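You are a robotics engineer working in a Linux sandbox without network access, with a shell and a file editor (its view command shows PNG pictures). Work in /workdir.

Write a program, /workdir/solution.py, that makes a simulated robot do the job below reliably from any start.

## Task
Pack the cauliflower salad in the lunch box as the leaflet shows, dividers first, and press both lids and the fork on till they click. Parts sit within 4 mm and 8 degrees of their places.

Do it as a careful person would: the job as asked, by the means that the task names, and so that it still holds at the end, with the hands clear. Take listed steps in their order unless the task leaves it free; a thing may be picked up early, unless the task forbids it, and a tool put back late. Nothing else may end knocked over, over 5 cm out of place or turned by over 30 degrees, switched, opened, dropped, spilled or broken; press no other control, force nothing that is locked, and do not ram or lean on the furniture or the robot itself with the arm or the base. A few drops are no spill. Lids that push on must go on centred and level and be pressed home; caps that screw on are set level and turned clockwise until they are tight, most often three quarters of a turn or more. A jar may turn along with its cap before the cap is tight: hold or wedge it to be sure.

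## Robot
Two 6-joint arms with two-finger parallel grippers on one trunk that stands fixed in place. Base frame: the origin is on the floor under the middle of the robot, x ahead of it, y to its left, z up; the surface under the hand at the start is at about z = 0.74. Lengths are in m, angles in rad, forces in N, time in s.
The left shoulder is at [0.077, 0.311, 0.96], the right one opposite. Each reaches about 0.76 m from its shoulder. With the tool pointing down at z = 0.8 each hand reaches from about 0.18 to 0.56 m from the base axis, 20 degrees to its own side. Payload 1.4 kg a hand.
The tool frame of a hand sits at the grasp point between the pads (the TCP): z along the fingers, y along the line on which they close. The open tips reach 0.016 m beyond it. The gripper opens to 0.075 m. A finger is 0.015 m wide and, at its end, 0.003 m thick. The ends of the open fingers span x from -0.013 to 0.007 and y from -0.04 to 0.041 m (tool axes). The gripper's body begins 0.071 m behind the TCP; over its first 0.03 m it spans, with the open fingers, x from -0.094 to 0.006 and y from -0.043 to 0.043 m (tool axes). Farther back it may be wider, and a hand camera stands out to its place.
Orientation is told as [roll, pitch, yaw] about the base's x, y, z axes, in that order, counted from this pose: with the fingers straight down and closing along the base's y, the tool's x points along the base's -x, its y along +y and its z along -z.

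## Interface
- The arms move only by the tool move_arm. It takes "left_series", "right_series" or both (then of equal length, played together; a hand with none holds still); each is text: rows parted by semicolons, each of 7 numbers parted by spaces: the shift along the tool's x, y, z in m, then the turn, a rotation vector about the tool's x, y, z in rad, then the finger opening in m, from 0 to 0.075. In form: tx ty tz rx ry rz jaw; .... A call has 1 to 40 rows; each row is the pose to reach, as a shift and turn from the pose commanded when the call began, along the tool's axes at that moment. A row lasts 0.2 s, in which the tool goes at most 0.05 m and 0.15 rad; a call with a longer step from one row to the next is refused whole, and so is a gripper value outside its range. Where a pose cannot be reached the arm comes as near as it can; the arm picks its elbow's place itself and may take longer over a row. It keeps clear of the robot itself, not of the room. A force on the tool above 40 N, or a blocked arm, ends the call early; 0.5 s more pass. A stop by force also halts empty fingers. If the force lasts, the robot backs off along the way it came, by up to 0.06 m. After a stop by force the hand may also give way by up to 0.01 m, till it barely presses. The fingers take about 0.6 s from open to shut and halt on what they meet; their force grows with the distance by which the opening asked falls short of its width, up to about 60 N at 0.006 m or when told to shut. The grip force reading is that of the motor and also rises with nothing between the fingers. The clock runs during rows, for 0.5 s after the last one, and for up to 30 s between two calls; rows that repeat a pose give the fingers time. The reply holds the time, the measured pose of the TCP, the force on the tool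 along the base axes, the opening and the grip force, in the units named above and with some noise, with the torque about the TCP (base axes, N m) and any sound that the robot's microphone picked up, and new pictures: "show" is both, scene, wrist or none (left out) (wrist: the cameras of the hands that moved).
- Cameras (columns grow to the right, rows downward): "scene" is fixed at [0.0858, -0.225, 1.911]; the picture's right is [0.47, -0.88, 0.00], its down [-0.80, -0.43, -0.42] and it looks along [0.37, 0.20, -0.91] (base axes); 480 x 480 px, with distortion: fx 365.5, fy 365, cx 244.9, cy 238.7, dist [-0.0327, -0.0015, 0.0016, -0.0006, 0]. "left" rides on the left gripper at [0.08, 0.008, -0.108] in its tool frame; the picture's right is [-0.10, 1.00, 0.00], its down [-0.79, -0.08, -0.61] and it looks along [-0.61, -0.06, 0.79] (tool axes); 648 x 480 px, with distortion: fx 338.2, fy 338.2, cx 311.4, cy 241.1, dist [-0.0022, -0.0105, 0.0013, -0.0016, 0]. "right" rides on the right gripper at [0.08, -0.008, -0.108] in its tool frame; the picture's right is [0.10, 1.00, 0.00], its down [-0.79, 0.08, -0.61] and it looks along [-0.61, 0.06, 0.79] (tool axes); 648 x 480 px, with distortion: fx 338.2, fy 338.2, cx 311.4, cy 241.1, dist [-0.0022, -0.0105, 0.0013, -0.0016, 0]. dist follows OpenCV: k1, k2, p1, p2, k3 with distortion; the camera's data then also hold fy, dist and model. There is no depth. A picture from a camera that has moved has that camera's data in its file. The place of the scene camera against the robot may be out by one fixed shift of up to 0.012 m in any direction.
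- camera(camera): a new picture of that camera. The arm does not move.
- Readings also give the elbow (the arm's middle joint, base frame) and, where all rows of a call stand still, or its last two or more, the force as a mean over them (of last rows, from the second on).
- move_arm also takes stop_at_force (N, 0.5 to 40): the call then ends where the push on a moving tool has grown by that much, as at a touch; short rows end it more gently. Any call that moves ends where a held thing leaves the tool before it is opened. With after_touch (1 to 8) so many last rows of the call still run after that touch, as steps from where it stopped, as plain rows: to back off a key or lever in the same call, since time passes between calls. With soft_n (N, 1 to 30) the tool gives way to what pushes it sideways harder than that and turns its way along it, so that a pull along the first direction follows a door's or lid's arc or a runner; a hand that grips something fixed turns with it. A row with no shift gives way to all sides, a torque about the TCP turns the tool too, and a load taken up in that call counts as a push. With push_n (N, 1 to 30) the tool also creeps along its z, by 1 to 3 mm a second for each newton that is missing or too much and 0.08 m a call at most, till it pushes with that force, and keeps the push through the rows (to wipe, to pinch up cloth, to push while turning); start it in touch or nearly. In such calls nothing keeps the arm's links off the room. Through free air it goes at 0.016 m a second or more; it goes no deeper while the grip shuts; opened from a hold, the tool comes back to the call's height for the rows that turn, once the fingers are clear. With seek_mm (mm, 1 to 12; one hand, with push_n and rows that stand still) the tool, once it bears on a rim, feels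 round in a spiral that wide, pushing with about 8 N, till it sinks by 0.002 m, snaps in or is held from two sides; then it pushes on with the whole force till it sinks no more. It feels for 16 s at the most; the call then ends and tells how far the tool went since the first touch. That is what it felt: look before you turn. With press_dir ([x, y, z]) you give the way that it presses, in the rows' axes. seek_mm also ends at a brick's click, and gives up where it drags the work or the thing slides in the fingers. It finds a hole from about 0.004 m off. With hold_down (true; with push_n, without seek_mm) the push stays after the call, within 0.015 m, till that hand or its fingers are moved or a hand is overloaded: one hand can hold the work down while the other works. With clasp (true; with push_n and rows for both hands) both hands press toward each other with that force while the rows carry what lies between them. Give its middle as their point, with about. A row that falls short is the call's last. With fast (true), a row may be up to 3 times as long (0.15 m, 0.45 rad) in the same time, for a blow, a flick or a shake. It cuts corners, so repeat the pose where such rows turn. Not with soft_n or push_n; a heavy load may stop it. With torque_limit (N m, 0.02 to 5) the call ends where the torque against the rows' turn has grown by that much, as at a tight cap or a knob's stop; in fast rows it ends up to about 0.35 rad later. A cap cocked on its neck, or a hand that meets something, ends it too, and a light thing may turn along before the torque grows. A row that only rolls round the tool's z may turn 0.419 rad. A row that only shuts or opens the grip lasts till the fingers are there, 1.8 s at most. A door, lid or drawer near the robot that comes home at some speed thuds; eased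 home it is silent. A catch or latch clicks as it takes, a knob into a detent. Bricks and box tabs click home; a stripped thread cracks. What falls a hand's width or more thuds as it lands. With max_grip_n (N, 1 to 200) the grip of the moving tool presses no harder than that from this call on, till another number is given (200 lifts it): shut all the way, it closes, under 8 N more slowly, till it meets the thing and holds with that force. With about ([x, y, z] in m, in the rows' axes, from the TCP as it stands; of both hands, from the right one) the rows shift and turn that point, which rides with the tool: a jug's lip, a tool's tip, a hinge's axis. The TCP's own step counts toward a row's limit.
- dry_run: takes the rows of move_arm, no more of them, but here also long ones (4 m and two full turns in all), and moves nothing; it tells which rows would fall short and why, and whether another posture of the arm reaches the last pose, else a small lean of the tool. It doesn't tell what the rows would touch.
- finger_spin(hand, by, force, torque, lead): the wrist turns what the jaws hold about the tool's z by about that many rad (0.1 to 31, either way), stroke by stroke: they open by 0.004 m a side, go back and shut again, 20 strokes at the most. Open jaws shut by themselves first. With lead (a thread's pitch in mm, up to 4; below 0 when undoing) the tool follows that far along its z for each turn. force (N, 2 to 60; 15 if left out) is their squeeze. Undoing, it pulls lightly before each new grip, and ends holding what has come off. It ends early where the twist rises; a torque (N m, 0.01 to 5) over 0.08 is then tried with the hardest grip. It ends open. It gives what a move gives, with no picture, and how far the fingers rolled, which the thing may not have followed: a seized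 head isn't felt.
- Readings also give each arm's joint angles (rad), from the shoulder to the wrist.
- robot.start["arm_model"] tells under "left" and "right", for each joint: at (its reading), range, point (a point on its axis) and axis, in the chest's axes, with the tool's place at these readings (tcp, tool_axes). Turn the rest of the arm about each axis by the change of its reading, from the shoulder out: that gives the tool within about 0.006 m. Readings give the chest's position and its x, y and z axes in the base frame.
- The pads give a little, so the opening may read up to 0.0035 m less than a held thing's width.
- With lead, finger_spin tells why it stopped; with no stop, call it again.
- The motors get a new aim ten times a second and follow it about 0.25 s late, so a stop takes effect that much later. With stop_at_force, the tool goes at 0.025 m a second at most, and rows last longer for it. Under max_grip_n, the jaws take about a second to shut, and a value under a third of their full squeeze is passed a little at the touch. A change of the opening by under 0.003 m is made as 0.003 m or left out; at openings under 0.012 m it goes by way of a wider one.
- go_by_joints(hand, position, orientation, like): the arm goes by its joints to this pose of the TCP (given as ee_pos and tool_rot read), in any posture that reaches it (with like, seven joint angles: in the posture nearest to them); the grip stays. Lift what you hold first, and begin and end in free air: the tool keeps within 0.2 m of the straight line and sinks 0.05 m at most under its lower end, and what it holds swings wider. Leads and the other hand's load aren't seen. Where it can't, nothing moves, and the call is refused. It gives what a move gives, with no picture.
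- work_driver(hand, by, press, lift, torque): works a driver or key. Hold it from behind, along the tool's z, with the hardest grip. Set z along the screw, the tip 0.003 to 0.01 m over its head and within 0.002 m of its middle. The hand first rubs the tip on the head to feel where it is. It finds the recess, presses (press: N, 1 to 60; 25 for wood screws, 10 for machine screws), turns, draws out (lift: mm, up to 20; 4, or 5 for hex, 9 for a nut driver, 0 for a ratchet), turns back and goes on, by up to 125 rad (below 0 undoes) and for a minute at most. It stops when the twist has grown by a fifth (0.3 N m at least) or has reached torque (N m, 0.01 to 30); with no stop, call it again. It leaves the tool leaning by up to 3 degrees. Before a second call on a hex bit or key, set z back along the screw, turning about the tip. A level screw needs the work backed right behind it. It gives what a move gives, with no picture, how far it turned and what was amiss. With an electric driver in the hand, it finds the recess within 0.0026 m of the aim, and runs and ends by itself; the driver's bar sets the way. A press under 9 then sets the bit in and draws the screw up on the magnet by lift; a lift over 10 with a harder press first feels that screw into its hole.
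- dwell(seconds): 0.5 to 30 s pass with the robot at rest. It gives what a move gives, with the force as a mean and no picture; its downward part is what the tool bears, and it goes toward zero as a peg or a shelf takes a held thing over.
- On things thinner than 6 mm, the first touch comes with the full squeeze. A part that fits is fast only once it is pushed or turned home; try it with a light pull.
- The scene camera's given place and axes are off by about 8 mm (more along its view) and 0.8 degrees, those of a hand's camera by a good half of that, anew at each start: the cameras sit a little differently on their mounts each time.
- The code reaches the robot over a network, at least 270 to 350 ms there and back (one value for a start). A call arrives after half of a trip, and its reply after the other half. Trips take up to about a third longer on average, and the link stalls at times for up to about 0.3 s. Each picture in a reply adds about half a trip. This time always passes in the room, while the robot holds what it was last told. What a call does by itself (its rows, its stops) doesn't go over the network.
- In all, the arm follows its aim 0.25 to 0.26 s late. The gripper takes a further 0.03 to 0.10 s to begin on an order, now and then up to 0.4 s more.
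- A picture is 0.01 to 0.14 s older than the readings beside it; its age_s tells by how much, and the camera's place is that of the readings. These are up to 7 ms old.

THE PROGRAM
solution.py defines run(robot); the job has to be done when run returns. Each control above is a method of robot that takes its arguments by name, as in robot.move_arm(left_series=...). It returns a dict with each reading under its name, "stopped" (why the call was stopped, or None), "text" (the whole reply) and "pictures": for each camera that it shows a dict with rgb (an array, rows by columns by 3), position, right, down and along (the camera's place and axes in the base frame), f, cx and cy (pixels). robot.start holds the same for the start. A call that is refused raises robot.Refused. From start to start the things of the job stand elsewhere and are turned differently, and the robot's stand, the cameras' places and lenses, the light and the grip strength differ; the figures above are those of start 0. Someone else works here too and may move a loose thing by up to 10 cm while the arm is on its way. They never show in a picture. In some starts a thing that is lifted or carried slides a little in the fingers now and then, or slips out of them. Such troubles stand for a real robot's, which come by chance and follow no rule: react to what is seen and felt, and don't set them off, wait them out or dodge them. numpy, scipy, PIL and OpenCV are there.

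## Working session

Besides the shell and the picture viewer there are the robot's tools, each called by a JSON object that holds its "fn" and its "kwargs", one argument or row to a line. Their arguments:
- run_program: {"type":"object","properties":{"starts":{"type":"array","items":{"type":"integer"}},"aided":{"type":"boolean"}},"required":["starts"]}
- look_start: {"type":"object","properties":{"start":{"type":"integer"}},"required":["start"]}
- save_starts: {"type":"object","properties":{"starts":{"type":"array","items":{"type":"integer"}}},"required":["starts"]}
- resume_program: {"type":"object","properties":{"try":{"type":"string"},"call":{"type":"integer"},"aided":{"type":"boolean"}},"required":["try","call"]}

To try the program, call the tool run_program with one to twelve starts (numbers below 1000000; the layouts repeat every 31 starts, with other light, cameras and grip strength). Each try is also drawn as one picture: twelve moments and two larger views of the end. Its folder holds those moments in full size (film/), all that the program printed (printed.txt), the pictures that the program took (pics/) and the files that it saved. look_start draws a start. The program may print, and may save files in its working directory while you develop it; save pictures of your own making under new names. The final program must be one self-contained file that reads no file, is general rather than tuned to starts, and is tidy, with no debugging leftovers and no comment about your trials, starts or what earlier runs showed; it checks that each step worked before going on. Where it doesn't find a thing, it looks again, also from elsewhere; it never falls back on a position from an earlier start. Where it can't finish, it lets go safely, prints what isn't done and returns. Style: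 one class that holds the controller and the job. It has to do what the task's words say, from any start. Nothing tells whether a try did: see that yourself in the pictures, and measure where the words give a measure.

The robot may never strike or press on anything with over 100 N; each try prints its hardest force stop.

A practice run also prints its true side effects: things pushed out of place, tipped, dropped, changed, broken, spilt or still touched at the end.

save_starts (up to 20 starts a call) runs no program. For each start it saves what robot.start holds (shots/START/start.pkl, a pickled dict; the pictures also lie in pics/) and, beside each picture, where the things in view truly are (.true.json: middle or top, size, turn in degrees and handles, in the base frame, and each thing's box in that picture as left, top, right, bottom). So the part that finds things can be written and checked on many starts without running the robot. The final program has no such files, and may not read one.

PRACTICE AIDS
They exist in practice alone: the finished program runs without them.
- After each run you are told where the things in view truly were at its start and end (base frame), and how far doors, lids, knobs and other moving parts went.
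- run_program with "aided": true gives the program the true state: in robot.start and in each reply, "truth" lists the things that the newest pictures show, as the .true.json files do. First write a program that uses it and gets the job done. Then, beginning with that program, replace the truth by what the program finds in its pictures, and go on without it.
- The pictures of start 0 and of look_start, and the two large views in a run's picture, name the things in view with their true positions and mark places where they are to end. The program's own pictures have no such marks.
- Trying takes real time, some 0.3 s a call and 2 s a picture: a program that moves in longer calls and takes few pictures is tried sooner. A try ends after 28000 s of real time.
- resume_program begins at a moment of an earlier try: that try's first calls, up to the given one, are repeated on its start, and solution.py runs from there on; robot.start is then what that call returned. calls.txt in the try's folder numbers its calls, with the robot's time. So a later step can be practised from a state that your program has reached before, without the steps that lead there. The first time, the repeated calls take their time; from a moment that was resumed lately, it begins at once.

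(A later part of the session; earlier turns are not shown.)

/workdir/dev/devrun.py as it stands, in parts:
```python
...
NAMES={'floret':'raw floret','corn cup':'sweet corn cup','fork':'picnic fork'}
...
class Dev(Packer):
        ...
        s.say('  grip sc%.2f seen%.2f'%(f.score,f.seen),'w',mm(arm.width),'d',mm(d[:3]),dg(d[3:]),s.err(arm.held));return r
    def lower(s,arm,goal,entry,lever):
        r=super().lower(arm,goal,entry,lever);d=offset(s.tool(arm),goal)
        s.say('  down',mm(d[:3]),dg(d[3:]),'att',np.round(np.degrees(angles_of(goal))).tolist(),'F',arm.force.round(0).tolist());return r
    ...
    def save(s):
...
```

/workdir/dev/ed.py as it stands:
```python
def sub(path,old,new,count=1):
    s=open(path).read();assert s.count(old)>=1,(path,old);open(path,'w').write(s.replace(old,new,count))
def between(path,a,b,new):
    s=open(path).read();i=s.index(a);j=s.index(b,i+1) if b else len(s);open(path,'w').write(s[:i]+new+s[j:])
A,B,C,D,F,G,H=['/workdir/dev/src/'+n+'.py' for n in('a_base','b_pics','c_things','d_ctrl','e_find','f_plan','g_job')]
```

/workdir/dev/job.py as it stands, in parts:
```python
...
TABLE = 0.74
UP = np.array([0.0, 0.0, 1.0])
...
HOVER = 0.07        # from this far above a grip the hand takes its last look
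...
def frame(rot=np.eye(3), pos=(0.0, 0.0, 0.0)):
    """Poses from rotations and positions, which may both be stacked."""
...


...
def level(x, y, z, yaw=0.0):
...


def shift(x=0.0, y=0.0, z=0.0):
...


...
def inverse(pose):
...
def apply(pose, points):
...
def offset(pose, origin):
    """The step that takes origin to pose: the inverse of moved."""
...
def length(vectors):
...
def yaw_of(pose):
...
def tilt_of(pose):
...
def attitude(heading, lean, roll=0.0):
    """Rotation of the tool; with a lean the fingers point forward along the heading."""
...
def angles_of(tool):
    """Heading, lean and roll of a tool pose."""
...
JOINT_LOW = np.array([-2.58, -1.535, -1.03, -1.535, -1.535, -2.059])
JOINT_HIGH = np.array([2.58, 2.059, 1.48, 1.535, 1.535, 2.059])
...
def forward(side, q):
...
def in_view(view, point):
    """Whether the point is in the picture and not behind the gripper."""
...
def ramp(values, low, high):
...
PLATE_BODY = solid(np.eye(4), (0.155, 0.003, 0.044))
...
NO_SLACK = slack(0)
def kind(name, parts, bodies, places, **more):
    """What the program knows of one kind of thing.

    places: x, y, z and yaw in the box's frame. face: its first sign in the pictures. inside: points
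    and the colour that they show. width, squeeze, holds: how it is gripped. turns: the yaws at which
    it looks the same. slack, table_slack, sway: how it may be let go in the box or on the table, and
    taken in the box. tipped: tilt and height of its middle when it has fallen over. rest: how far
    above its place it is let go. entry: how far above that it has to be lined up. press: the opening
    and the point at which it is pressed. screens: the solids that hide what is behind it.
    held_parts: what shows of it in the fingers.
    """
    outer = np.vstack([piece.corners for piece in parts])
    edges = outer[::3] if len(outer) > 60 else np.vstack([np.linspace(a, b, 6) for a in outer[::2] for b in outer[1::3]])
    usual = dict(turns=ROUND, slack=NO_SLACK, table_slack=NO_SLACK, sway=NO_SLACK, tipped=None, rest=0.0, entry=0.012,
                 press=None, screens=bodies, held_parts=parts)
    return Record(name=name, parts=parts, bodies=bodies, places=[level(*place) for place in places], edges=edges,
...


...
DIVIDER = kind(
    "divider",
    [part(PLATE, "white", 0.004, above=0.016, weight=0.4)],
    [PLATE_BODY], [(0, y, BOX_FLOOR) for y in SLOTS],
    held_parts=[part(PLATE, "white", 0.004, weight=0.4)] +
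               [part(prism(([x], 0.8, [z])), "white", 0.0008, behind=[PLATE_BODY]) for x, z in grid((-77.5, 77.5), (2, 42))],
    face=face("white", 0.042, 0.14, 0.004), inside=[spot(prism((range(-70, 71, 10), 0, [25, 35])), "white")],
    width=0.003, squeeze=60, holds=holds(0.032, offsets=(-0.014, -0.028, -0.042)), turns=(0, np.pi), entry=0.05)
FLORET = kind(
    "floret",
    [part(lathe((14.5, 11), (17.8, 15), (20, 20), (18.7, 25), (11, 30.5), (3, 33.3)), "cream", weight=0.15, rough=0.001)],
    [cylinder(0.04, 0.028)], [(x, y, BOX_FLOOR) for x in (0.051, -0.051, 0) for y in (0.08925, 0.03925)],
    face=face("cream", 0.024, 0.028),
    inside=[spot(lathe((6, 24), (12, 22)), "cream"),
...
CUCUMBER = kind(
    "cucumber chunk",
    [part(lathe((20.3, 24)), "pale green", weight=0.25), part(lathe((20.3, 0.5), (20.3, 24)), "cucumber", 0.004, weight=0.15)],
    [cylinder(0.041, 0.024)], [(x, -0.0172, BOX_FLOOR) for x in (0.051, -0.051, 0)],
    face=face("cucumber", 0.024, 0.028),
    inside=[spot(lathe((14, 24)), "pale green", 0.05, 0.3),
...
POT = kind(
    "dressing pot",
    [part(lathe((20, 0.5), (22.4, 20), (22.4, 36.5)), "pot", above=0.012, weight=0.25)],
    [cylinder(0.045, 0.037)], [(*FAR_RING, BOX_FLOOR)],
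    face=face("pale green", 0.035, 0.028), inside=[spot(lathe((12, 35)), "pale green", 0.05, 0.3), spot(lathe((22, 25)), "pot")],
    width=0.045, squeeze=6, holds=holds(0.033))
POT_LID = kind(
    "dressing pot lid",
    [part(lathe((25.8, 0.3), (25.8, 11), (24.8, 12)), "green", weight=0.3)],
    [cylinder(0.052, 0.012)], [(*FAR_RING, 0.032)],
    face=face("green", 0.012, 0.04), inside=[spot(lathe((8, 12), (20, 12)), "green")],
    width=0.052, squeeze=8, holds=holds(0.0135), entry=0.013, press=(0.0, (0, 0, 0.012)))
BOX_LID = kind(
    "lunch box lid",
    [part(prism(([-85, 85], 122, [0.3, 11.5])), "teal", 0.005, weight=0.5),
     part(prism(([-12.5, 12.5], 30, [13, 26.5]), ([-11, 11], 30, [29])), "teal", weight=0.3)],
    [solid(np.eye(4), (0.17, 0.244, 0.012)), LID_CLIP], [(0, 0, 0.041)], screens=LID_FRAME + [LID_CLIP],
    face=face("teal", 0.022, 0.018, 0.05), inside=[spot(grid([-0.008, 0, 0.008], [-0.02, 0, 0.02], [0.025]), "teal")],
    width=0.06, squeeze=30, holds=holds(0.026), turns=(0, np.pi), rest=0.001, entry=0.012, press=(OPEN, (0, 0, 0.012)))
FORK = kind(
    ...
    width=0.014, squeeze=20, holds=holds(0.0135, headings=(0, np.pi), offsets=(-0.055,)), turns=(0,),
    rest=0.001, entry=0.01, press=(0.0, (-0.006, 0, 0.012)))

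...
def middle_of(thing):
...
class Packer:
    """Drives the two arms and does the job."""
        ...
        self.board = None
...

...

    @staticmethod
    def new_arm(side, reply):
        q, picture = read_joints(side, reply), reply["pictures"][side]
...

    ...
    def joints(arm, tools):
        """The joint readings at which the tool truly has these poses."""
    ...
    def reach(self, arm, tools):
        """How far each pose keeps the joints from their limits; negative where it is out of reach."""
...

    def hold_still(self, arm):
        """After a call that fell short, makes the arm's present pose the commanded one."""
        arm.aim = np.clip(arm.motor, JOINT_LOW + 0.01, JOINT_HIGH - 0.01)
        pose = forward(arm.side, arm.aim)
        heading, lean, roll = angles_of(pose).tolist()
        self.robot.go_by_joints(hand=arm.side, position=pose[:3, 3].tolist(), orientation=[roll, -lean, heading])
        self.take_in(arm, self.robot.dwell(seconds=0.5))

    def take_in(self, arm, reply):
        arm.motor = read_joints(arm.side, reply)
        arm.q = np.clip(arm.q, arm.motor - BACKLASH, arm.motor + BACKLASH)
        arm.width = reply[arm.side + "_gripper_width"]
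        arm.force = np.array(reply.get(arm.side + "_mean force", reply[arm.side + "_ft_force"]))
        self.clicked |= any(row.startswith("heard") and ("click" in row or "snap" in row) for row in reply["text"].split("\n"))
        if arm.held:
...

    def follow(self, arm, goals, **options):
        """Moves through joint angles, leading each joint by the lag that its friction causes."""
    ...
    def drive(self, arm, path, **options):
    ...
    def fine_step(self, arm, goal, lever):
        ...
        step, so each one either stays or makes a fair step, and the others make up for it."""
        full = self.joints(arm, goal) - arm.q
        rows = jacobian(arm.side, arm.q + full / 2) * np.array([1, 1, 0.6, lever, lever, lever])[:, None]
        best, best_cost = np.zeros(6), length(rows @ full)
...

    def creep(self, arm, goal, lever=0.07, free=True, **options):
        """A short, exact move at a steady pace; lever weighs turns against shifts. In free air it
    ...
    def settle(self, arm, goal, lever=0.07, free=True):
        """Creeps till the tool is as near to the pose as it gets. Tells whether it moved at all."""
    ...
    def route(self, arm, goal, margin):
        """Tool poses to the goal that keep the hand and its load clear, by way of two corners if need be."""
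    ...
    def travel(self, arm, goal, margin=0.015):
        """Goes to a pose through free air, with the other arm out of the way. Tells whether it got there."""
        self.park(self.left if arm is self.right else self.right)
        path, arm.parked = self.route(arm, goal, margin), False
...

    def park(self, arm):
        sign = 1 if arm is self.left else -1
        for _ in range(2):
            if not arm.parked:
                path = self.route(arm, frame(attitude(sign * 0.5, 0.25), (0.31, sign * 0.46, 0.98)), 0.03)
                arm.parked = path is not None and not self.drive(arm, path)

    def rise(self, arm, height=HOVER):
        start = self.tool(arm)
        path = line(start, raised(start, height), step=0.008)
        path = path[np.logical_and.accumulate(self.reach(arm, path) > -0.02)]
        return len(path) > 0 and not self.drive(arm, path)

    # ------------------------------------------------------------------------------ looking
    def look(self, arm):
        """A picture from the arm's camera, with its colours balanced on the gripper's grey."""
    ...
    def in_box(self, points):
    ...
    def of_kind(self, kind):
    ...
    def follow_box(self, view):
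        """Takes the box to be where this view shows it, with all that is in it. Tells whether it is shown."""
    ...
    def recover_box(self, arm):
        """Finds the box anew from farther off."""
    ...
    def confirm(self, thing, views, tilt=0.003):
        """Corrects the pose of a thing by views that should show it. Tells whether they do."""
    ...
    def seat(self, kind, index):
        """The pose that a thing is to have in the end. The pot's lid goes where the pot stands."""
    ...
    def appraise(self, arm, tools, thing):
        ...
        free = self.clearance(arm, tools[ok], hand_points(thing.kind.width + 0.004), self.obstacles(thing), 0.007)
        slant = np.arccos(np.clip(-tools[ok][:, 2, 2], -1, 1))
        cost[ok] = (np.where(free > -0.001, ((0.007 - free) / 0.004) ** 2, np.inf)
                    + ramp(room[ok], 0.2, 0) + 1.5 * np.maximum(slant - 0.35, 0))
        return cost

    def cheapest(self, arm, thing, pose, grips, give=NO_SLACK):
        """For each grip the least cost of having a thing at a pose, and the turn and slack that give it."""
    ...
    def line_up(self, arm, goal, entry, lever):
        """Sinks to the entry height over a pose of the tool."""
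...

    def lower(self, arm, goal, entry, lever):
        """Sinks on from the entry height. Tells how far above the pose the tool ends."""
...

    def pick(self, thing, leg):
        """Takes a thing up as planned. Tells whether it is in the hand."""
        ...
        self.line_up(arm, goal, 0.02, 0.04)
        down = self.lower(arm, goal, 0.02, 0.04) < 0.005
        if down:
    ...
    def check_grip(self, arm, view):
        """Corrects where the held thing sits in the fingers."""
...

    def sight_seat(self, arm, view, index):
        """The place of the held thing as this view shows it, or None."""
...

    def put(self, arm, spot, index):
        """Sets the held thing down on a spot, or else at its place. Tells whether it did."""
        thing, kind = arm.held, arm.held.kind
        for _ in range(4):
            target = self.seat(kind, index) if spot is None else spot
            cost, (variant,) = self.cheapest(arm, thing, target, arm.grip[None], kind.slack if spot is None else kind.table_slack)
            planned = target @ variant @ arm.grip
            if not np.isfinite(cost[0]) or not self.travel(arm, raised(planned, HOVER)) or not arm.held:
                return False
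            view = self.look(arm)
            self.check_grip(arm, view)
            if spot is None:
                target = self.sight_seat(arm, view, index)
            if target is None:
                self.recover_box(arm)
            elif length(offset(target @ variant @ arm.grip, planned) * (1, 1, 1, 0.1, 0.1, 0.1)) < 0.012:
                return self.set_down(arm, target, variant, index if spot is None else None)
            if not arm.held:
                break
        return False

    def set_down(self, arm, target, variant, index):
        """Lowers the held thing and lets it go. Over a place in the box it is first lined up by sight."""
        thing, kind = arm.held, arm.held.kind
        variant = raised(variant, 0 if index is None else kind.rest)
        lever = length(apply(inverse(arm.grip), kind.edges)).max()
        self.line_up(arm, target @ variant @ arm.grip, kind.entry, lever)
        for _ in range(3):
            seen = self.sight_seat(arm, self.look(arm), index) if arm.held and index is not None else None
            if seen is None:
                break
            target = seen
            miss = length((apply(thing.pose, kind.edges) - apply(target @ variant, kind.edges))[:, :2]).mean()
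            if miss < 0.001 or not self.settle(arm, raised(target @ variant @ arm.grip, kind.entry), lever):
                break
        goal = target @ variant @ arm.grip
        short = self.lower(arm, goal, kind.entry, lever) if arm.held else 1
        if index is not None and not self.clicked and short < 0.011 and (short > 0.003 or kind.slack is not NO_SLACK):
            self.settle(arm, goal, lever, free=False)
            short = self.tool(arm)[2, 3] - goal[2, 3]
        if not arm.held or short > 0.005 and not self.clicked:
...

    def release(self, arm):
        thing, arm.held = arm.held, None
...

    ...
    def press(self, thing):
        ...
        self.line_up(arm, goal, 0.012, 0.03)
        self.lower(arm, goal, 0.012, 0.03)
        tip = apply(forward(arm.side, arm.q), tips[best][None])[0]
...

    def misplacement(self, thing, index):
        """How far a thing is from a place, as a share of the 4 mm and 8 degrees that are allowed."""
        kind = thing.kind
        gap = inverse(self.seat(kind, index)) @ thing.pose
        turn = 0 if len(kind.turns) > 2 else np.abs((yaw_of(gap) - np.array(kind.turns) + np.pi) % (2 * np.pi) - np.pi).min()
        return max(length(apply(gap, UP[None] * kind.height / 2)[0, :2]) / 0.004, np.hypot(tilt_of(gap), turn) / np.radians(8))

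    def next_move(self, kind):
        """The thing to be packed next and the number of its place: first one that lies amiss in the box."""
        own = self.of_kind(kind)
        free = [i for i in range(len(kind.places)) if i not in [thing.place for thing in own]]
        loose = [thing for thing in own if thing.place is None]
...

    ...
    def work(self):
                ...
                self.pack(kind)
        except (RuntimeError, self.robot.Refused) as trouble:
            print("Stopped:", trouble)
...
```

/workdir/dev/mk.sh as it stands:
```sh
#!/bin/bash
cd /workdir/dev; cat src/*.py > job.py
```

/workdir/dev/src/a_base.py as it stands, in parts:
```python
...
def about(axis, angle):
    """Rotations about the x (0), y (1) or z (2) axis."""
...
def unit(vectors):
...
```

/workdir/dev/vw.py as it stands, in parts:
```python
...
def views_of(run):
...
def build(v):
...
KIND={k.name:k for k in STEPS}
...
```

```bash
cd /workdir/dev && cat > e_.py <<'EOF'
from ed import *
# kinds
sub(C,'''above its place it is let go. entry: how far above that it has to be lined up. press: the opening
    and the point at which it is pressed. screens: the solids that hide what is behind it.
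    held_parts: what shows of it in the fingers.''','''above its place it is let go. descent: the heights above that through which it sinks, from the one
    at which it is lined up. nudges: the shifts with which it is offered, one for each try. press: the
    opening and the point at which it is pressed. screens: the solids that hide what is behind it.
    held_parts: what shows of it in the fingers.''')
sub(C,'''tipped=None, rest=0.0, entry=0.012,
                 press=None, screens''','''tipped=None, rest=0.0,
                 descent=(0.012, 0), nudges=np.zeros((2, 2)), press=None, screens''')
sub(C,'''turns=(0, np.pi), entry=0.05)''','''turns=(0, np.pi),
    descent=(0.05, 0.043, 0.036, 0.029, 0.015, 0),
    nudges=np.array([(0, 0), (0, 0), (-2, 0), (2, 0), (0, 1.5), (0, -1.5), (-3.5, 0), (3.5, 0)]) / 1000)''')
sub(C,'entry=0.013, ','descent=(0.013, 0), ')
sub(C,'rest=0.001, entry=0.012, ','rest=0.001, ')
sub(C,'rest=0.001, entry=0.01, ','rest=0.001, descent=(0.01, 0), ')
# control
between(D,'    def hold_still(','    def take_in(','''    def hold_still(self, arm):
        """After a call that fell short, makes the arm's present pose, or one a little higher, the commanded one."""
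        for back in (0, 0.02, 0.06):
            arm.aim = np.clip(arm.motor - (0, back, 0, 0, 0, 0), JOINT_LOW + 0.01 + back, JOINT_HIGH - 0.01 - back)
            pose = forward(arm.side, arm.aim)
            heading, lean, roll = angles_of(pose).tolist()
            try:
                self.robot.go_by_joints(hand=arm.side, position=pose[:3, 3].tolist(), orientation=[roll, -lean, heading])
                break
            except self.robot.Refused:
                arm.aim = arm.motor
        self.take_in(arm, self.robot.dwell(seconds=0.5))

''')
between(D,'    def park(','    def rise(','''    def park(self, arm):
        """Takes the arm back to its side; a load stays level."""
        sign = 1 if arm is self.left else -1
        for _ in range(3):
            if not arm.parked:
                lean, roll = angles_of(self.tool(arm))[1:] if arm.held else (0.25, 0.0)
                path = self.route(arm, frame(attitude(sign * 0.5, lean, roll), (0.31, sign * 0.46, 0.98)), 0.03)
                if path is None:
                    self.rise(arm, 0.03)
                else:
                    arm.parked = not self.drive(arm, path)

''')
sub(D,'self.park(self.left if arm is self.right else self.right)','self.park(self.other(arm))')
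sub(D,'''    @staticmethod
    def tool(arm):''','''    def other(self, arm):
        return self.left if arm is self.right else self.right

    @staticmethod
    def tool(arm):''')
# planning
sub(G,'''        slant = np.arccos(np.clip(-tools[ok][:, 2, 2], -1, 1))
        cost[ok] = (np.where(free > -0.001, ((0.007 - free) / 0.004) ** 2, np.inf)
                    + ramp(room[ok], 0.2, 0) + 1.5 * np.maximum(slant - 0.35, 0))''','''        slant = np.arccos(np.clip(-tools[ok][:, 2, 2], -1, 1))
        cost[ok] = (np.where(free > -0.001, ((0.007 - free) / 0.004) ** 2, np.inf) + ramp(room[ok], 0.2, 0)
                    + 1.5 * np.maximum(slant - 0.35, 0) + 4 * ramp(slant, 0.55, 0.95) * self.in_box(tools[ok][:, :3, 3]))''')
between(G,'    def lower(','    def pick(','''    def lower(self, arm, goal, heights, lever):
        """Sinks through these heights over a pose unless it is held up. Tells how far above the pose the tool ends."""
        for stage in (raised(goal, height) for height in heights):
            self.creep(arm, stage, lever, free=False)
            if length(offset(self.tool(arm), stage)[:3]) > 0.0025:
                self.creep(arm, stage, lever, free=False)
            if self.tool(arm)[2, 3] > stage[2, 3] + 0.006:
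                break
        return self.tool(arm)[2, 3] - goal[2, 3]

''')
sub(G,'self.lower(arm, goal, 0.02, 0.04)','self.lower(arm, goal, (0.01, 0), 0.04)')
sub(G,'self.lower(arm, goal, 0.012, 0.03)','self.lower(arm, goal, (0,), 0.03)')
between(G,'    def put(','    def release(','''    def put(self, arm, spot, index):
        """Sets the held thing down on a spot, or else at its place. Tells whether it did."""
        thing, kind, doubt = arm.held, arm.held.kind, True
        for _ in range(4):
            target = self.seat(kind, index) if spot is None else spot
            cost, (variant,) = self.cheapest(arm, thing, target, arm.grip[None], kind.slack if spot is None else kind.table_slack)
            planned = target @ variant @ arm.grip
            if not np.isfinite(cost[0]) or not self.travel(arm, raised(planned, HOVER)) or not arm.held:
                return False
            view = self.look(arm)
            self.check_grip(arm, view)
            if spot is None:
                if not self.sight_seat(arm, view) and doubt:
                    doubt = False
                    self.recover_box(self.other(arm))
                    if not arm.held:
                        return False
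                    continue
                target = self.seat(kind, index)
            if length(offset(target @ variant @ arm.grip, planned) * (1, 1, 1, 0.1, 0.1, 0.1)) < 0.012:
                return self.set_down(arm, target, variant, index if spot is None else None)
        return False

    def aim_over(self, arm, index, variant, lever, recheck):
        """Lines the held thing up over its place by sight."""
        thing, kind = arm.held, arm.held.kind
        for _ in range(3):
            view = self.look(arm)
            if recheck:
                self.check_grip(arm, view)
            seen, wanted = self.sight_seat(arm, view), raised(self.seat(kind, index) @ variant, kind.descent[0])
            miss = length((apply(thing.pose, kind.edges) - apply(wanted, kind.edges))[:, :2]).mean()
            if miss < 0.001 or not self.settle(arm, wanted @ arm.grip, lever) or not seen or not arm.held:
                break

    def set_down(self, arm, target, variant, index):
        """Lowers the held thing and lets it go. If it is held up over its place, it is lifted and offered anew."""
        thing, kind = arm.held, arm.held.kind
        lever = length(apply(inverse(arm.grip), kind.edges)).max()
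        for tries, nudge in enumerate(kind.nudges if index is not None else [(0, 0)]):
            pose = shift(*nudge, 0 if index is None else kind.rest) @ variant
            if tries:
                self.creep(arm, raised(self.tool(arm), kind.descent[0] + 0.003 - short), lever, free=False)
            else:
                self.line_up(arm, target @ pose @ arm.grip, kind.descent[0], lever)
            if arm.held and index is not None:
                self.aim_over(arm, index, pose, lever, tries > 0 or kind is DIVIDER)
                target = self.seat(kind, index)
            goal = target @ pose @ arm.grip
            short = self.lower(arm, goal, kind.descent[1:], lever) if arm.held else 1
            if index is not None and not self.clicked and short < 0.011 and (short > 0.003 or kind.slack is not NO_SLACK):
                self.settle(arm, goal, lever, free=False)
                short = self.tool(arm)[2, 3] - goal[2, 3]
            if not arm.held:
                break
            if short < 0.005 or self.clicked:
                self.release(arm)
                thing.pose = target @ level(0, 0, 0, yaw_of(variant))
                return True
        self.rise(arm, goal[2, 3] + HOVER - self.tool(arm)[2, 3])
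        return False

''')
between(G,'    def sight_seat(','    def put(','''    def sight_seat(self, arm, view):
        """Corrects where the held thing has to go by this view. Tells whether the view shows it."""
        shown = self.follow_box(view)
        if shown and arm.held.kind is POT_LID:
            self.confirm(self.of_kind(POT)[0], [view], 0.02)
        return shown

''')
between(H,'    def misplacement(','    def next_move(','''    def misplacement(self, thing, index):
        """How far a thing is from a place, as a share of the 4 mm and 8 degrees that are allowed.
        A divider is judged by its ends, which have to be between the ribs."""
        kind = thing.kind
        gap = inverse(self.seat(kind, index)) @ thing.pose
        turn = 0 if len(kind.turns) > 2 else np.abs((yaw_of(gap) - np.array(kind.turns) + np.pi) % (2 * np.pi) - np.pi).min()
        x, y, _ = apply(gap, UP[None] * kind.height / 2)[0]
        away = abs(y) + turn * PLATE_BODY.half[0] if kind is DIVIDER else np.hypot(x, y)
        return max(away / 0.004, np.hypot(tilt_of(gap), turn) / np.radians(8))

''')
sub(H,'except (RuntimeError, self.robot.Refused)','except (RuntimeError, ValueError, self.robot.Refused)')
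sub('/workdir/dev/devrun.py','''def lower(s,arm,goal,entry,lever):
        r=super().lower(arm,goal,entry,lever)''','''def lower(s,arm,goal,heights,lever):
        r=super().lower(arm,goal,heights,lever)''')
EOF
python e_.py && ./mk.sh && grep -n "entry" job.py; grep -n "entry\|\.lower(\|sight_seat" s38.py s66.py s64.py s58.py
```

```text
1373:    def line_up(self, arm, goal, entry, lever):
1374:        """Sinks to the entry height over a pose of the tool."""
1376:            if height > entry + 0.005:
1378:        self.settle(arm, raised(goal, entry), lever)
```

```bash
cd /workdir && cut -c1-150 runs/024_start31/printed.txt | sed -n '45,260p' | grep -v "box sh\|grip sc"
```

```text
215   down [0.3, 0.7, 0.5] [0.6, 0.3, -0.2] att [30.0, 22.0, 11.0] F [1.0, 0.0, 3.0]
233   PUT FAILED
249   PUT FAILED
256   down [0.9, 1.2, 1.1] [-0.5, 0.5, 0.3] att [30.0, 23.0, 12.0] F [-0.0, -0.0, 3.0]
258 STUDY floret [0.33 0.  ]
265   studied [0.83, 0.27, 0.23, 0.26, 0.26, 0.23, 0.32, 0.25, 0.22] e[0.9, -0.8, 0.6] t0/0
265 PICK floret [0.55  0.207] left cost3.9 [0.41 0.02]
267   confirm floret 1 sc0.87 seen1.00 d [-1.3, 1.0, -0.0] e[0.8, 1.1, 0.8] t0/0
273   down [-3.4, 1.5, -2.9] [1.0, 0.3, 0.2] att [-120.0, -15.0, 0.0] F [-2.0, 1.0, 2.0]
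282   down [-2.0, 1.2, 0.4] [0.3, -0.1, 0.5] att [45.0, -16.0, -0.0] F [2.0, -0.0, 4.0]
/workdir/dev/job.py:951: RuntimeWarning: Mean of empty slice.
  arm.greys.append(image[cv2.erode(gripper, disc(6)) > 0].mean(0))
numpy/_core/_methods.py:136: RuntimeWarning: invalid va
  ret = um.true_divide(
285   confirm floret 1 sc0.19 seen1.00 d [-1.9, 1.3, -0.0] e[3.5, -1.0, -0.3] t0/0
285 STUDY floret [0.41 0.02]
291   studied [0.84, 0.27, 0.23, 0.29, 0.26, 0.26, 0.34, 0.26, 0.27] e[1.4, -0.6, 0.6] t0/0
291 PICK floret [0.407 0.02 ] right cost2.4 direct
295   confirm floret 1 sc0.96 seen1.00 d [-0.6, 1.5, -0.0] e[0.8, 1.0, 0.6] t0/0
304   down [-0.5, 0.3, -0.7] [0.3, 0.7, -0.2] att [135.0, -15.0, -0.0] F [-0.0, -1.0, 2.0]
325   down [-0.2, -0.1, -1.2] [0.0, 0.7, -0.0] att [-50.0, -14.0, 0.0] F [-8.0, -2.0, 2.0]
325   let go est[-0.3, -0.1, 0.3] t0 F [-8.0, -2.0, 2.0]
328   confirm floret 1 sc0.99 seen1.00 d [-1.8, -1.2, -0.0] est[-1.7, -1.4, -0.0] t0 TRUE[-2.4, -1.9, 0.3] t0
328 PICK floret [0.444 0.289] left cost3.8 direct
331   confirm floret 1 sc0.90 seen1.00 d [-1.8, 0.4, -0.1] e[1.3, 0.8, 1.9] t5/0
340   down [-0.7, -0.3, -0.9] [0.0, 0.2, 0.2] att [-90.0, 17.0, -9.0] F [-0.0, 0.0, 2.0]
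352   down [2.8, -3.3, 6.9] [0.0, -1.5, -0.8] att [-6.0, 23.0, -12.0] F [-2.0, 2.0, 2.0]
356   let go est[1.0, -0.8, 2.0] t1 F [-4.0, 5.0, 2.0]
359   confirm floret 1 sc0.82 seen0.64 d [3.4, -2.0, 0.2] est[3.6, -1.7, 0.2] t0 TRUE[5.2, -1.4, 0.3] t0
359 INSPECT 1
366   confirm floret 3 sc0.93 seen0.93 d [2.8, -0.4, 0.1] est[6.5, -1.9, 0.3] t0 TRUE[5.3, -1.3, 0.3] t0
366 PICK floret [ 0.457 -0.122] right cost2.5 direct
368   confirm floret 1 sc0.97 seen0.66 d [-0.8, 0.9, 0.1] est[5.6, -1.0, 0.4] t0 TRUE[5.3, -1.4, 0.3] t0
374   down [-3.4, -1.3, -2.3] [-0.6, 0.6, -0.2] att [85.0, 15.0, 12.0] F [-4.0, -1.0, 2.0]
390   down [-1.6, -0.6, -0.4] [-0.3, 0.6, 0.1] att [85.0, 14.0, 11.0] F [-1.0, -1.0, 3.0]
394   let go est[-1.6, -0.7, 1.1] t0 F [-0.0, -1.0, 4.0]
397   confirm floret 1 sc0.95 seen0.69 d [-1.0, 0.8, 0.1] est[-1.0, 0.7, 0.1] t0 TRUE[-1.7, -0.9, 0.3] t0
397 PICK floret [0.504 0.383] left cost1.7 direct
400   confirm floret 1 sc0.86 seen1.00 d [-1.2, 0.9, -0.1] e[3.3, -0.5, -0.2] t0/0
408   down [-5.0, -1.6, -4.2] [-0.1, 1.6, -0.1] att [-45.0, 30.0, 11.0] F [-1.0, 0.0, 3.0]
422   down [-2.4, 0.8, -2.8] [0.7, 0.2, 0.1] att [-95.0, 29.0, 11.0] F [-1.0, 1.0, 2.0]
426   let go est[0.4, 0.0, 8.5] t0 F [5.0, -3.0, -3.0]
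   ! 427 move_arm ["left hand out of reach, approached as far as the arm can: row 1 (row 1: the arm can't take that pose from this posture; short by 0
431   confirm floret 1 sc0.87 seen0.49 d [-1.2, 3.5, -0.3] est[-1.6, 3.4, -0.3] t0 TRUE[-3.0, 4.9, 0.3] t0
431 INSPECT 1
438   confirm floret 3 sc0.94 seen1.00 d [0.1, 1.4, 0.1] est[-1.6, 4.8, -0.2] t0 TRUE[-2.8, 4.9, 0.3] t0
438 PICK floret [ 0.5   -0.069] right cost1.0 direct
440   confirm floret 1 sc0.97 seen1.00 d [-0.3, 0.2, 0.0] est[-1.9, 4.9, -0.1] t0 TRUE[-2.7, 4.9, 0.3] t0
446   down [1.3, 0.6, 3.2] [-0.2, -0.1, 0.1] att [85.0, 22.0, 0.0] F [-0.0, -0.0, 2.0]
457   down [0.0, 0.2, 1.3] [-0.9, -1.0, 0.3] att [85.0, 23.0, 0.0] F [7.0, 3.0, -1.0]
458   let go est[0.1, 0.0, 2.9] t0 F [8.0, 3.0, -2.0]
461   confirm floret 1 sc0.96 seen1.00 d [0.5, -0.9, 0.0] est[0.6, -0.8, 0.0] t0 TRUE[-0.1, -0.9, 0.3] t0
461 PICK floret [ 0.33  -0.002] right cost0.0 direct
463   confirm floret 1 sc0.97 seen1.00 d [0.1, 1.4, 0.1] e[1.0, 0.6, 0.7] t0/0
472   down [-0.1, -0.5, -0.4] [0.1, -0.3, -0.2] att [30.0, 15.0, -0.0] F [0.0, -1.0, 3.0]
484   down [0.4, 0.0, 0.5] [-1.6, -0.1, -0.8] att [85.0, 15.0, 0.0] F [0.0, -0.0, 2.0]
485   let go est[0.1, -0.3, 1.8] t1 F [-1.0, -0.0, 2.0]
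488   confirm floret 1 sc0.97 seen0.69 d [0.1, 0.4, 0.0] est[0.0, 0.4, 0.0] t0 TRUE[-0.5, -0.1, 0.3] t0
488 INSPECT 6
494   confirm floret 3 sc0.95 seen1.00 d [0.5, -0.6, 0.2] est[1.1, -1.4, 0.2] t0 TRUE[0.4, -0.9, 0.3] t0
494   confirm floret 3 sc0.91 seen0.77 d [1.3, -1.8, 0.2] est[2.3, -2.8, 0.1] t0 TRUE[1.8, -3.4, 0.3] t0
494   confirm floret 3 sc0.94 seen0.75 d [1.2, -0.4, 0.2] est[1.7, 1.8, 0.2] t0 TRUE[0.7, 1.3, 0.3] t0
494   confirm floret 3 sc0.90 seen0.93 d [0.3, -1.2, 0.3] est[0.5, -0.8, 0.3] t0 TRUE[-0.4, -0.1, 0.3] t0
494   confirm floret 3 sc0.84 seen0.83 d [0.1, -0.8, 0.3] est[-0.8, -0.1, 0.4] t0 TRUE[-1.5, -0.6, 0.3] t0
494   confirm floret 3 sc0.91 seen0.90 d [0.3, 1.4, 0.0] est[-1.5, 0.1, -0.0] t0 TRUE[-1.8, -0.5, 0.3] t0
494 PICK floret [ 0.554 -0.082] right cost6.5 direct
496   confirm floret 1 sc0.89 seen0.99 d [-0.8, -0.8, -0.1] est[1.6, -3.6, -0.1] t0 TRUE[1.8, -3.4, 0.3] t0
504   down [5.1, 1.4, 26.0] [-0.1, -1.8, -0.2] att [100.0, 15.0, -11.0] F [-1.0, -0.0, 10.0]
506   PICK FAILED w 46.8
506 STUDY floret [ 0.553 -0.083]
512   studied [0.67, 0.19, 0.24, 0.5, 0.45, 0.2, 0.28, 0.44, 0.33] e[0.6, -1.9, -0.2] t0/0
512 PICK floret [ 0.56  -0.082] right cost6.2 direct
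514   confirm floret 1 sc0.92 seen1.00 d [-0.9, 1.9, -0.0] est[1.5, -1.9, -0.3] t0 TRUE[1.0, -3.1, 0.3] t0
522   down [4.6, 1.3, 25.1] [0.7, -1.1, 0.0] att [99.0, 15.0, -12.0] F [-3.0, -1.0, 9.0]
524   PICK FAILED w 46.8
524 STUDY floret [ 0.56 -0.08]
530   studied [0.7, 0.16, 0.22, 0.5, 0.46, 0.21, 0.26, 0.49, 0.37] e[0.7, -1.0, -0.4] t0/0
530 PICK floret [ 0.568 -0.079] right cost6.3 direct
532   confirm floret 1 sc0.87 seen0.93 d [-1.1, 1.6, 0.0] est[1.5, -2.0, -0.2] t0 TRUE[1.5, -3.8, 0.3] t0
541   down [-5.4, -1.9, -6.9] [-0.2, 1.3, 0.4] att [98.0, 22.0, -12.0] F [-5.0, -2.0, 3.0]
553   down [-2.9, -1.5, -4.4] [-1.3, 0.7, -0.6] att [82.0, 23.0, -11.0] F [-6.0, -3.0, 2.0]
557   let go est[-0.9, -0.8, 5.4] t1 F [-4.0, -2.0, 2.0]
560   confirm floret 1 sc0.90 seen1.00 d [-1.9, -1.5, -0.2] est[-1.7, -1.8, -0.2] t0 TRUE[-2.5, -4.6, 0.3] t0
560 INSPECT 1
566   confirm floret 3 sc0.88 seen0.99 d [1.0, -1.9, 0.3] est[-0.3, -3.4, 0.1] t0 TRUE[-2.1, -4.8, 0.3] t0
566 INSPECT 6
572   confirm floret 3 sc0.94 seen1.00 d [-7.1, 0.7, -0.0] est[-6.0, -1.7, 0.2] t0 TRUE[-7.1, -2.4, 0.3] t0
572   confirm floret 3 sc0.93 seen0.84 d [-0.5, 0.4, 0.2] est[-0.9, -3.1, 0.3] t0 TRUE[-2.2, -4.7, 0.3] t0
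572   confirm floret 3 sc0.92 seen0.76 d [-0.1, 0.3, 0.1] est[1.5, 2.0, 0.3] t0 TRUE[0.9, 1.3, 0.3] t0
572   confirm floret 3 sc0.89 seen0.87 d [-0.1, 0.1, 0.2] est[0.4, -0.7, 0.5] t0 TRUE[-0.3, -0.9, 0.3] t0
572   confirm floret 3 sc0.87 seen0.94 d [-0.3, -0.3, 0.3] est[-1.0, -0.5, 0.6] t0 TRUE[-1.8, -1.2, 0.3] t0
572   confirm floret 3 sc0.91 seen1.00 d [-0.3, 0.0, 0.1] est[-1.8, 0.1, 0.1] t0 TRUE[-2.7, -0.8, 0.3] t0
572 PICK floret [ 0.512 -0.07 ] right cost2.4 direct
574   confirm floret 1 sc0.95 seen1.00 d [-1.4, 0.6, 0.0] est[-7.4, -1.4, 0.2] t0 TRUE[-7.9, -2.5, 0.3] t0
580   down [-0.4, 0.1, -0.7] [-0.5, 0.4, 0.2] att [81.0, 22.0, 0.0] F [0.0, 0.0, 3.0]
590   down [2.0, 0.6, -0.4] [-0.1, -0.4, -0.1] att [82.0, 22.0, -0.0] F [-0.0, 0.0, 2.0]
594   let go est[1.7, 0.8, 0.5] t0 F [-6.0, -2.0, 2.0]
597   confirm floret 1 sc0.94 seen1.00 d [1.3, 1.6, 0.2] est[1.1, 1.8, 0.1] t0 TRUE[0.6, 0.7, 0.3] t0
597 INSPECT 6
603   confirm floret 3 sc0.97 seen1.00 d [0.6, -0.1, 0.0] est[1.8, 1.7, 0.2] t0 TRUE[0.7, 0.7, 0.3] t0
603   confirm floret 3 sc0.96 seen0.94 d [1.6, -0.3, 0.1] est[0.8, -3.1, 0.4] t0 TRUE[-0.1, -4.5, 0.3] t0
603   confirm floret 3 sc0.94 seen0.90 d [0.0, -0.2, 0.1] est[1.6, 1.8, 0.5] t0 TRUE[1.0, 1.2, 0.3] t0
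603   confirm floret 3 sc0.94 seen0.93 d [-0.4, 0.1, 0.1] est[0.1, -0.7, 0.7] t0 TRUE[-0.2, -0.9, 0.3] t0
603   confirm floret 3 sc0.87 seen0.92 d [-0.2, 0.2, 0.1] est[-1.3, -0.2, 0.7] t0 TRUE[-1.7, -1.1, 0.3] t0
603   confirm floret 3 sc0.91 seen0.98 d [-0.3, 0.2, -0.1] est[-2.1, 0.3, -0.1] t0 TRUE[-2.6, -0.7, 0.3] t0
603 DONE floret
603 STUDY cucumber chunk [0.666 0.282]
610 SURVEY
629   missing [] unsure ['cucumber chunk']
629   studied [0.0, 0.0] e[2.1, -1.0, -0.1] t22/22
629 STUDY cucumber chunk [0.669 0.283]
636 SURVEY
655   missing [] unsure ['cucumber chunk']
655   studied [0.0, 0.0] e[5.5, 0.1, -1.7] t22/22
655 STUDY cucumber chunk [0.668 0.283]
662 SURVEY
681   missing [] unsure ['cucumber chunk']
681   studied [0.0, 0.0] e[4.6, -0.0, -1.2] t22/22
681 STUDY cucumber chunk [0.667 0.282]
688 SURVEY
707   missing [] unsure ['cucumber chunk', 'cucumber chunk']
707   studied [0.0, 0.0] e[3.8, -0.4, -0.8] t23/22
707 STUDY cucumber chunk [0.668 0.283]
714 SURVEY
733   missing [] unsure ['cucumber chunk']
733   studied [0.04, 0.11] e[4.5, 0.3, -1.5] t22/22
733 STUDY cucumber chunk [0.668 0.283]
740 SURVEY
759   missing [] unsure ['cucumber chunk']
759   studied [0.0, 0.0] e[4.8, -0.1, -1.7] t23/22
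759 STUDY cucumber chunk [0.667 0.283]
766 SURVEY
785   missing [] unsure ['cucumber chunk']
785   studied [0.0, 0.0] e[3.8, 0.0, -0.7] t22/22
785 STUDY cucumber chunk [0.67  0.283]
792 SURVEY
811   missing [] unsure ['cucumber chunk']
811   studied [0.0, 0.0] e[6.0, 0.0, -2.1] t21/22
811 STUDY cucumber chunk [0.668 0.283]
818 SURVEY
837   missing [] unsure ['cucumber chunk']
837   studied [0.0, 0.0] e[4.2, -0.2, -1.2] t22/22
837 STUDY cucumber chunk [0.669 0.283]
844 SURVEY
863   missing [] unsure ['cucumber chunk', 'cucumber chunk']
863   studied [0.0, 0.0] e[5.3, -0.1, -1.9] t22/22
863 STUDY cucumber chunk [0.668 0.283]
870 SURVEY
889   missing [] unsure ['cucumber chunk']
889   studied [0.03, 0.1] e[5.0, -0.1, -1.3] t22/22
889 STUDY cucumber chunk [0.669 0.283]
896 SURVEY
915   missing [] unsure ['cucumber chunk', 'cucumber chunk']
915   studied [0.0, 0.0] e[5.4, 0.1, -1.7] t22/22
915 STUDY cucumber chunk [0.671 0.283]
922 SURVEY
941   missing [] unsure ['cucumber chunk', 'cucumber chunk']
941   studied [0.0, 0.0] e[7.7, -0.0, -3.4] t22/22
941 STUDY cucumber chunk [0.668 0.283]
948 SURVEY
967   missing [] unsure ['cucumber chunk']
967   studied [0.1, 0.0] e[5.1, -0.2, -1.8] t23/22
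967 STUDY cucumber chunk [0.669 0.283]
974 SURVEY
993   missing [] unsure ['cucumber chunk']
993   studied [0.0, 0.0] e[5.9, 0.1, -2.3] t22/22
993 STUDY cucumber chunk [0.667 0.283]
1000 SURVEY
1019   missing [] unsure ['cucumber chunk']
1019   studied [0.0, 0.0] e[3.8, 0.0, -0.7] t22/22
1019 STUDY cucumber chunk [0.668 0.283]
1026 SURVEY
1045   missing [] unsure ['cucumber chunk', 'cucumber chunk']
1045   studied [0.0, 0.0] e[4.8, 0.1, -1.1] t22/22
1045 STUDY cucumber chunk [0.672 0.283]
1052 SURVEY
1071   missing [] unsure ['cucumber chunk', 'cucumber chunk']
1071   studied [0.03, 0.1] e[8.5, -0.1, -3.2] t21/22
1071 STUDY cucumber chunk [0.668 0.283]
1078 SURVEY
1097   missing [] unsure ['cucumber chunk']
1097   studied [0.03, 0.12] e[5.0, -0.1, -1.5] t22/22
1097 STUDY cucumber chunk [0.667 0.283]
1104 SURVEY
1123   missing [] unsure ['cucumber chunk']
```

```bash
cd /workdir && cat dev/vw.py dev/s66.py dev/s64.py; head -c 1500 runs/024_start32/calls.txt; ls runs/024_start32 | head -30
```

```text
"""Views of a dev run, rebuilt from its log."""
from devrun import *
def views_of(run):
    L=load('/workdir/runs/'+run);out=[];f=open('/workdir/runs/%s/views.pkl'%run,'rb')
    recs=[]
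    while True:
        try: recs.append(pickle.load(f))
        except EOFError: break
    cams=[i for i,(a,b,r) in enumerate(L) if a=='camera' and b['camera']!='scene']
    base=recs[0][0]-cams[0]
    for n,side,pose,tool,box,things,grip,greys,width in recs:
        out.append(Record(run=run,n=n,side=side,pose=pose,tool=tool,box=box,things=things,grip=grip,greys=greys,width=width,reply=L[n-base][2]))
    return out
_ARMS={}
def arms_of(run):
    if run not in _ARMS: _ARMS[run]={a.side:a for a in pickle.load(open(sorted(glob.glob('/workdir/runs/%s/ck*.pkl'%run))[0],'rb'))['arms']}
    return _ARMS[run]
def build(v):
    pic=decode(v.reply)['pictures'][v.side];image=pic['rgb'].astype(np.float32);gain=(45 if v.run<'025' else GRIPPER_GREY)/np.mean(v.greys,0);arm=arms_of(v.run)[v.side]
    view=Record(arm=Record(held=None,side=v.side),pose=v.pose,image=np.float32(np.minimum(image*gain,255*gain.min())),colours={},focal=np.array([pic['f'],pic.get('fy',pic['f'])]),centre=np.array([pic['cx'],pic['cy']]),dist=np.array(pic['dist']))
    view.gripper=np.float32(cv2.dilate(gripper_mask(view,true_mount(arm.mount,arm.errors),v.width),disc(2)));return view
KIND={k.name:k for k in STEPS}
def dots(im,view,pts,col,s=1):
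    for u in project(view,pts)*s+(s-1)/2: cv2.circle(im,tuple(np.rint(u*16).astype(int)),12,col,-1,cv2.LINE_AA,4)
from vw import *
import job
def evaluate(follow,verbose=False,runs=('024_start31','024_start32')):
  out=[]
  for run in runs:
    for v,view,held,tc,tb in data(run):
        p=Packer.__new__(Packer);p.room=[];p.arms=[];p.box=v.box
        p.things=[Record(kind=KIND[k],pose=P,place=pl,fast=k=='divider' and pl is not None) for k,P,pl,h in v.things]
        # start from the true box plus the arm's own error guess of zero
        p.move_box(level(*tb[:2],TABLE,yaw_of(v.box)));p.things[[t[3] for t in v.things].index(True)].pose=held[1]
        ok=follow(p,view);f=p.last_box
        mid=apply(held[1],UP[None]*KIND[held[0]].height/2)[0]
        h=angles_of(v.tool);Q=about(2,-h[0])
        # error of the box at the floret's place
        own=apply(inverse(f.pose),mid[None])[0];true=about(2,-yaw_of(f.pose))@(tc-tb)
        e=Q@about(2,yaw_of(f.pose))@(own-true)*1e3;blind=Q@(mid-tc)*1e3
        out.append((*e,*blind,ok,np.degrees(h[1]),f.visible,f.share))
        if verbose: print(run[-2:],v.n,held[0][:4],dg(h),'rel',e.round(1),'blind',blind.round(1),'vis',f.visible,'sh%.2f'%f.share,'z',mm(f.pose[2,3]-TABLE),'tilt',dg(tilt_of(f.pose)))
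  o=np.array(out);g=(o[:,6]>0)&(o[:,7]<42)
  print('n',len(o),'ok',g.sum(),'rms rel',np.sqrt((o[g,:3]**2).mean(0)).round(2),'mean',o[g,:3].mean(0).round(2),'blind',np.sqrt((o[g,3:6]**2).mean(0)).round(2),'max',np.abs(o[g,:2]).max(0).round(1),'vis',np.median(o[g,8]),'share',np.percentile(o[g,9],[5,50]).round(2))
_D={}
def data(run):
    if run not in _D:
        D=[]
        for v in views_of(run):
            held=[t for t in v.things if t[3]]
            if not held or held[0][0] not in('floret','cucumber chunk') or held[0][1][2,3]>TABLE+.035 or not (np.abs(apply(inverse(v.box),held[0][1][None,:3,3])[0,:2])<(.08,.118)).all(): continue
            T=v.reply['truth'];b=[t for t in T if t['name']=='lunch box'];c=[t for t in T if t['name']==NAMES.get(held[0][0],held[0][0])]
            if b and c: D.append((v,build(v),held[0],np.array(min(c,key=lambda t:length(t['centre']-held[0][1][:3,3]-(0,0,.014)))['centre']),np.array(b[0]['centre'])-(0,0,.025)))
        _D[run]=D
    return _D[run]
if __name__=='__main__': evaluate(Packer.follow_box,len(sys.argv)>1)
from vw import *
import re
def table(run,kinds=('floret','cucumber chunk')):
  V=views_of(run);lines=open('/workdir/runs/%s/printed.txt'%run).read().split('\n');att=None
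  for i,l in enumerate(lines):
    m=re.match(r'(\d+)   down .* att (\[.*\]) F',l)
    if m: att=eval(m.group(2))
    m=re.match(r'(\d+)   let go est(\[.*?\]) t(\d+)',l)
    if not m: continue
    n=int(m.group(1));est=np.array(eval(m.group(2)))
    before=[v for v in V if v.n<=n][-1];after=[v for v in V if v.n>n][0]
    held=[t for t in before.things if t[3]]
    if not held or held[0][0] not in kinds: continue
    K=KIND[held[0][0]];name=NAMES.get(K.name,K.name)
    def tr(v,near):
        T=v.reply['truth'];b=[t for t in T if t['name']=='lunch box'];c=[t for t in T if t['name']==name]
        if not b or not c: return None
        return np.array(min(c,key=lambda t:length(t['centre']-near))['centre']),np.array(b[0]['centre'])-(0,0,.025)
    mid=apply(held[0][1],UP[None]*K.height/2)[0];a=tr(before,mid);b=tr(after,mid)
    if not a or not b: continue
    box=after.box;R=about(2,-yaw_of(box))
    meas=R@((mid-box[:3,3])-(a[0]-a[1]))*1e3
    P=min(K.places,key=lambda P:length((box@P)[:3,3]-mid));fin=(R@(b[0]-b[1])-P[:3,3])*1e3
    dyn=fin[:2]-(est-meas)[:2];h=np.radians(att[0])-yaw_of(box);Q=about(2,-h)[:2,:2]
    print(run[-7:],n,K.name[:4],before.side[0],'att',att,'drop',est[2],'| in hand axes: aim',(Q@est[:2]).round(1),'meas',(Q@meas[:2]).round(1),'(box',(Q@(box[:2,3]-a[1][:2])*1e3).round(1),') dyn',(Q@dyn).round(1),'final',(Q@fin[:2]).round(1),'%.1f'%length(fin[:2]))
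for run in sys.argv[1:]: table(run)
1 3.0 s move_arm
2 5.4 s move_arm
3 5.6 s camera
4 9.1 s move_arm
5 9.4 s camera
6 14.1 s move_arm
7 14.4 s camera
8 22.6 s move_arm
9 22.9 s camera
10 26.2 s move_arm
11 26.5 s camera
12 34.5 s move_arm
13 34.8 s camera
14 44.1 s move_arm
15 46.1 s move_arm
16 46.4 s camera
17 49.7 s move_arm
18 50.0 s camera
19 57.8 s move_arm
20 58.1 s camera
21 62.8 s move_arm
22 63.1 s camera
23 67.5 s move_arm
24 67.8 s camera
25 72.4 s move_arm
26 72.7 s camera
27 77.1 s move_arm
28 77.3 s camera
29 81.8 s move_arm
30 82.1 s camera
31 88.9 s move_arm
32 93.7 s move_arm
33 94.0 s camera
34 99.8 s move_arm
35 100.1 s camera
36 108.9 s move_arm
37 109.2 s camera
38 113.2 s move_arm
39 113.5 s camera
40 122.5 s move_arm
41 122.8 s camera
42 127.5 s move_arm
43 127.8 s camera
44 134.2 s move_arm
45 134.5 s camera
46 138.3 s move_arm
47 138.6 s camera
48 147.9 s move_arm
49 148.9 s move_arm
50 149.2 s camera
51 155.4 s move_arm
52 155.7 s camera
53 162.2 s move_arm
54 162.6 s camera
55 166.9 s move_arm
56 167.2 s camera
57 173.5 s move_arm
58 173.8 s camera
59 178.1 s move_arm
60 178.4 s camera
61 183.3 s move_arm
62 183.7 s camera
63 187.1 s move_arm
64 187.4 s camera
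65 190.8 s move_arm
66 191.1 s camera
67 194.2 s move_arm
68 194.5 s camera
69 197.9 s move_arm
70 198.2 s camera
71 201.4 s move_arm
72 205.1 s move_arm
73 205.4 s camera
74 208.4 s move_arm
75 208.7 s camera
76 212.3 s move_arm
77 212.7 s camera
78 215.5 s move_arm
79 215.8 s camera
80 232.3 s move_arm
81 232.6 s camera
82 2calls.txt
ck128.pkl
ck186.pkl
ck212.pkl
ck239.pkl
ck246.pkl
ck274.pkl
ck325.pkl
ck363.pkl
ck381.pkl
ck416.pkl
ck446.pkl
ck478.pkl
ck499.pkl
ck538.pkl
ck566.pkl
ck598.pkl
ck630.pkl
ck668.pkl
ck705.pkl
ck757.pkl
ck79.pkl
ck799.pkl
ck831.pkl
ck855.pkl
ck903.pkl
ck910.pkl
ck916.pkl
ck961.pkl
film
```

```bash
cd /workdir/dev && cat > e_.py <<'EOF'
from ed import *
sub(D,'''        full = self.joints(arm, goal) - arm.q
        rows''','''        full = np.nan_to_num(self.joints(arm, goal) - arm.q) * (self.reach(arm, goal) > -0.1)
        rows''')
EOF
python e_.py && ./mk.sh && cat > s67.py <<'EOF'
"""single-view error of placed food against the box, in the view's horizontal axes"""
from vw import *
def rows(runs,follow=Packer.follow_box):
  out=[]
  for run in runs:
    for v in views_of(run):
        if any(t[3] for t in v.things): continue
        T=v.reply['truth'];b=[t for t in T if t['name']=='lunch box']
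        if not b: continue
        tb=np.array(b[0]['centre'])-(0,0,.025)
        p=Packer.__new__(Packer);p.room=[];p.arms=[];p.box=v.box
        if p.box is None: continue
        p.things=[Record(kind=KIND[k],pose=P,place=pl,fast=k=='divider' and pl is not None) for k,P,pl,h in v.things]
        own=[t for t in p.things if t.kind in(FLORET,CUCUMBER) and p.in_box(middle_of(t))]
        if not own or any(t.kind is BOX_LID and t.place is not None for t in p.things) or length(v.tool[:2,3]-tb[:2])>.2: continue
        view=build(v)
        if not follow(p,view): continue
        for t in own:
            c=[x for x in T if x['name']==NAMES.get(t.kind.name,t.kind.name)]
            if not c: continue
            tc=np.array(min(c,key=lambda x:length(x['centre']-middle_of(t)))['centre'])
            if length(tc-middle_of(t))>.01 or not in_view(view,middle_of(t)): continue
            if not p.confirm(t,[view]) or p.last_confirm.seen<.5: continue
            e=(middle_of(t)-p.box[:3,3])-(tc-tb);w=unit(middle_of(t)-view.pose[:3,3]);h=np.arctan2(w[1],w[0])
            out.append((int(run[-2:]),v.n,t.kind is FLORET,np.degrees(np.arccos(-w[2])),*(about(2,-h)@e*1e3),*(about(2,-yaw_of(p.box))@e*1e3)[:2],p.last_confirm.seen,p.last_box.visible,(p.box[2,3]-TABLE)*1e3,length(middle_of(t)-view.pose[:3,3]),v.side=='left'))
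  return np.array(out)
def report(o):
  for k in(1,0):
    for a,b in((0,15),(15,25),(25,35),(35,45),(45,70)):
        g=(o[:,2]==k)&(o[:,3]>=a)&(o[:,3]<b)
        if g.sum(): print('floret' if k else 'cucumb',a,b,'n',g.sum(),'mean',o[g,4:7].mean(0).round(2),'sd',o[g,4:7].std(0).round(2),'boxaxes',o[g,7:9].mean(0).round(2))
if __name__=='__main__':
    o=rows(sys.argv[1:]);np.save('/tmp/o67.npy',o);report(o)
    for r in np.unique(o[:,0]):
      for s in(0,1):
        g=(o[:,0]==r)&(o[:,-1]==s)
        if g.sum(): print(r,s,g.sum(),o[g,4:9].mean(0).round(2),o[g,4:9].std(0).round(2))
EOF
cd .. && time OMP_NUM_THREADS=1 python dev/s67.py 024_start31 024_start32 019_start40 017_start40 018_start40
```

```text
Traceback (most recent call last):
  File "/workdir/dev/s67.py", line 33, in <module>
    o=rows(sys.argv[1:]);np.save('/tmp/o67.npy',o);report(o)
  File "/workdir/dev/s67.py", line 6, in rows
    for v in views_of(run):
             ~~~~~~~~^^^^^
  File "/workdir/dev/vw.py", line 4, in views_of
    L=load('/workdir/runs/'+run);out=[];f=open('/workdir/runs/%s/views.pkl'%run,'rb')
                                          ~~~~^^^^^^^^^^^^^^^^^^^^^^^^^^^^^^^^^^^^^^^
FileNotFoundError: [Errno 2] No such file or directory: '/workdir/runs/018_start40/views.pkl'

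real	0m41.177s
user	0m40.260s
sys	0m0.422s
```

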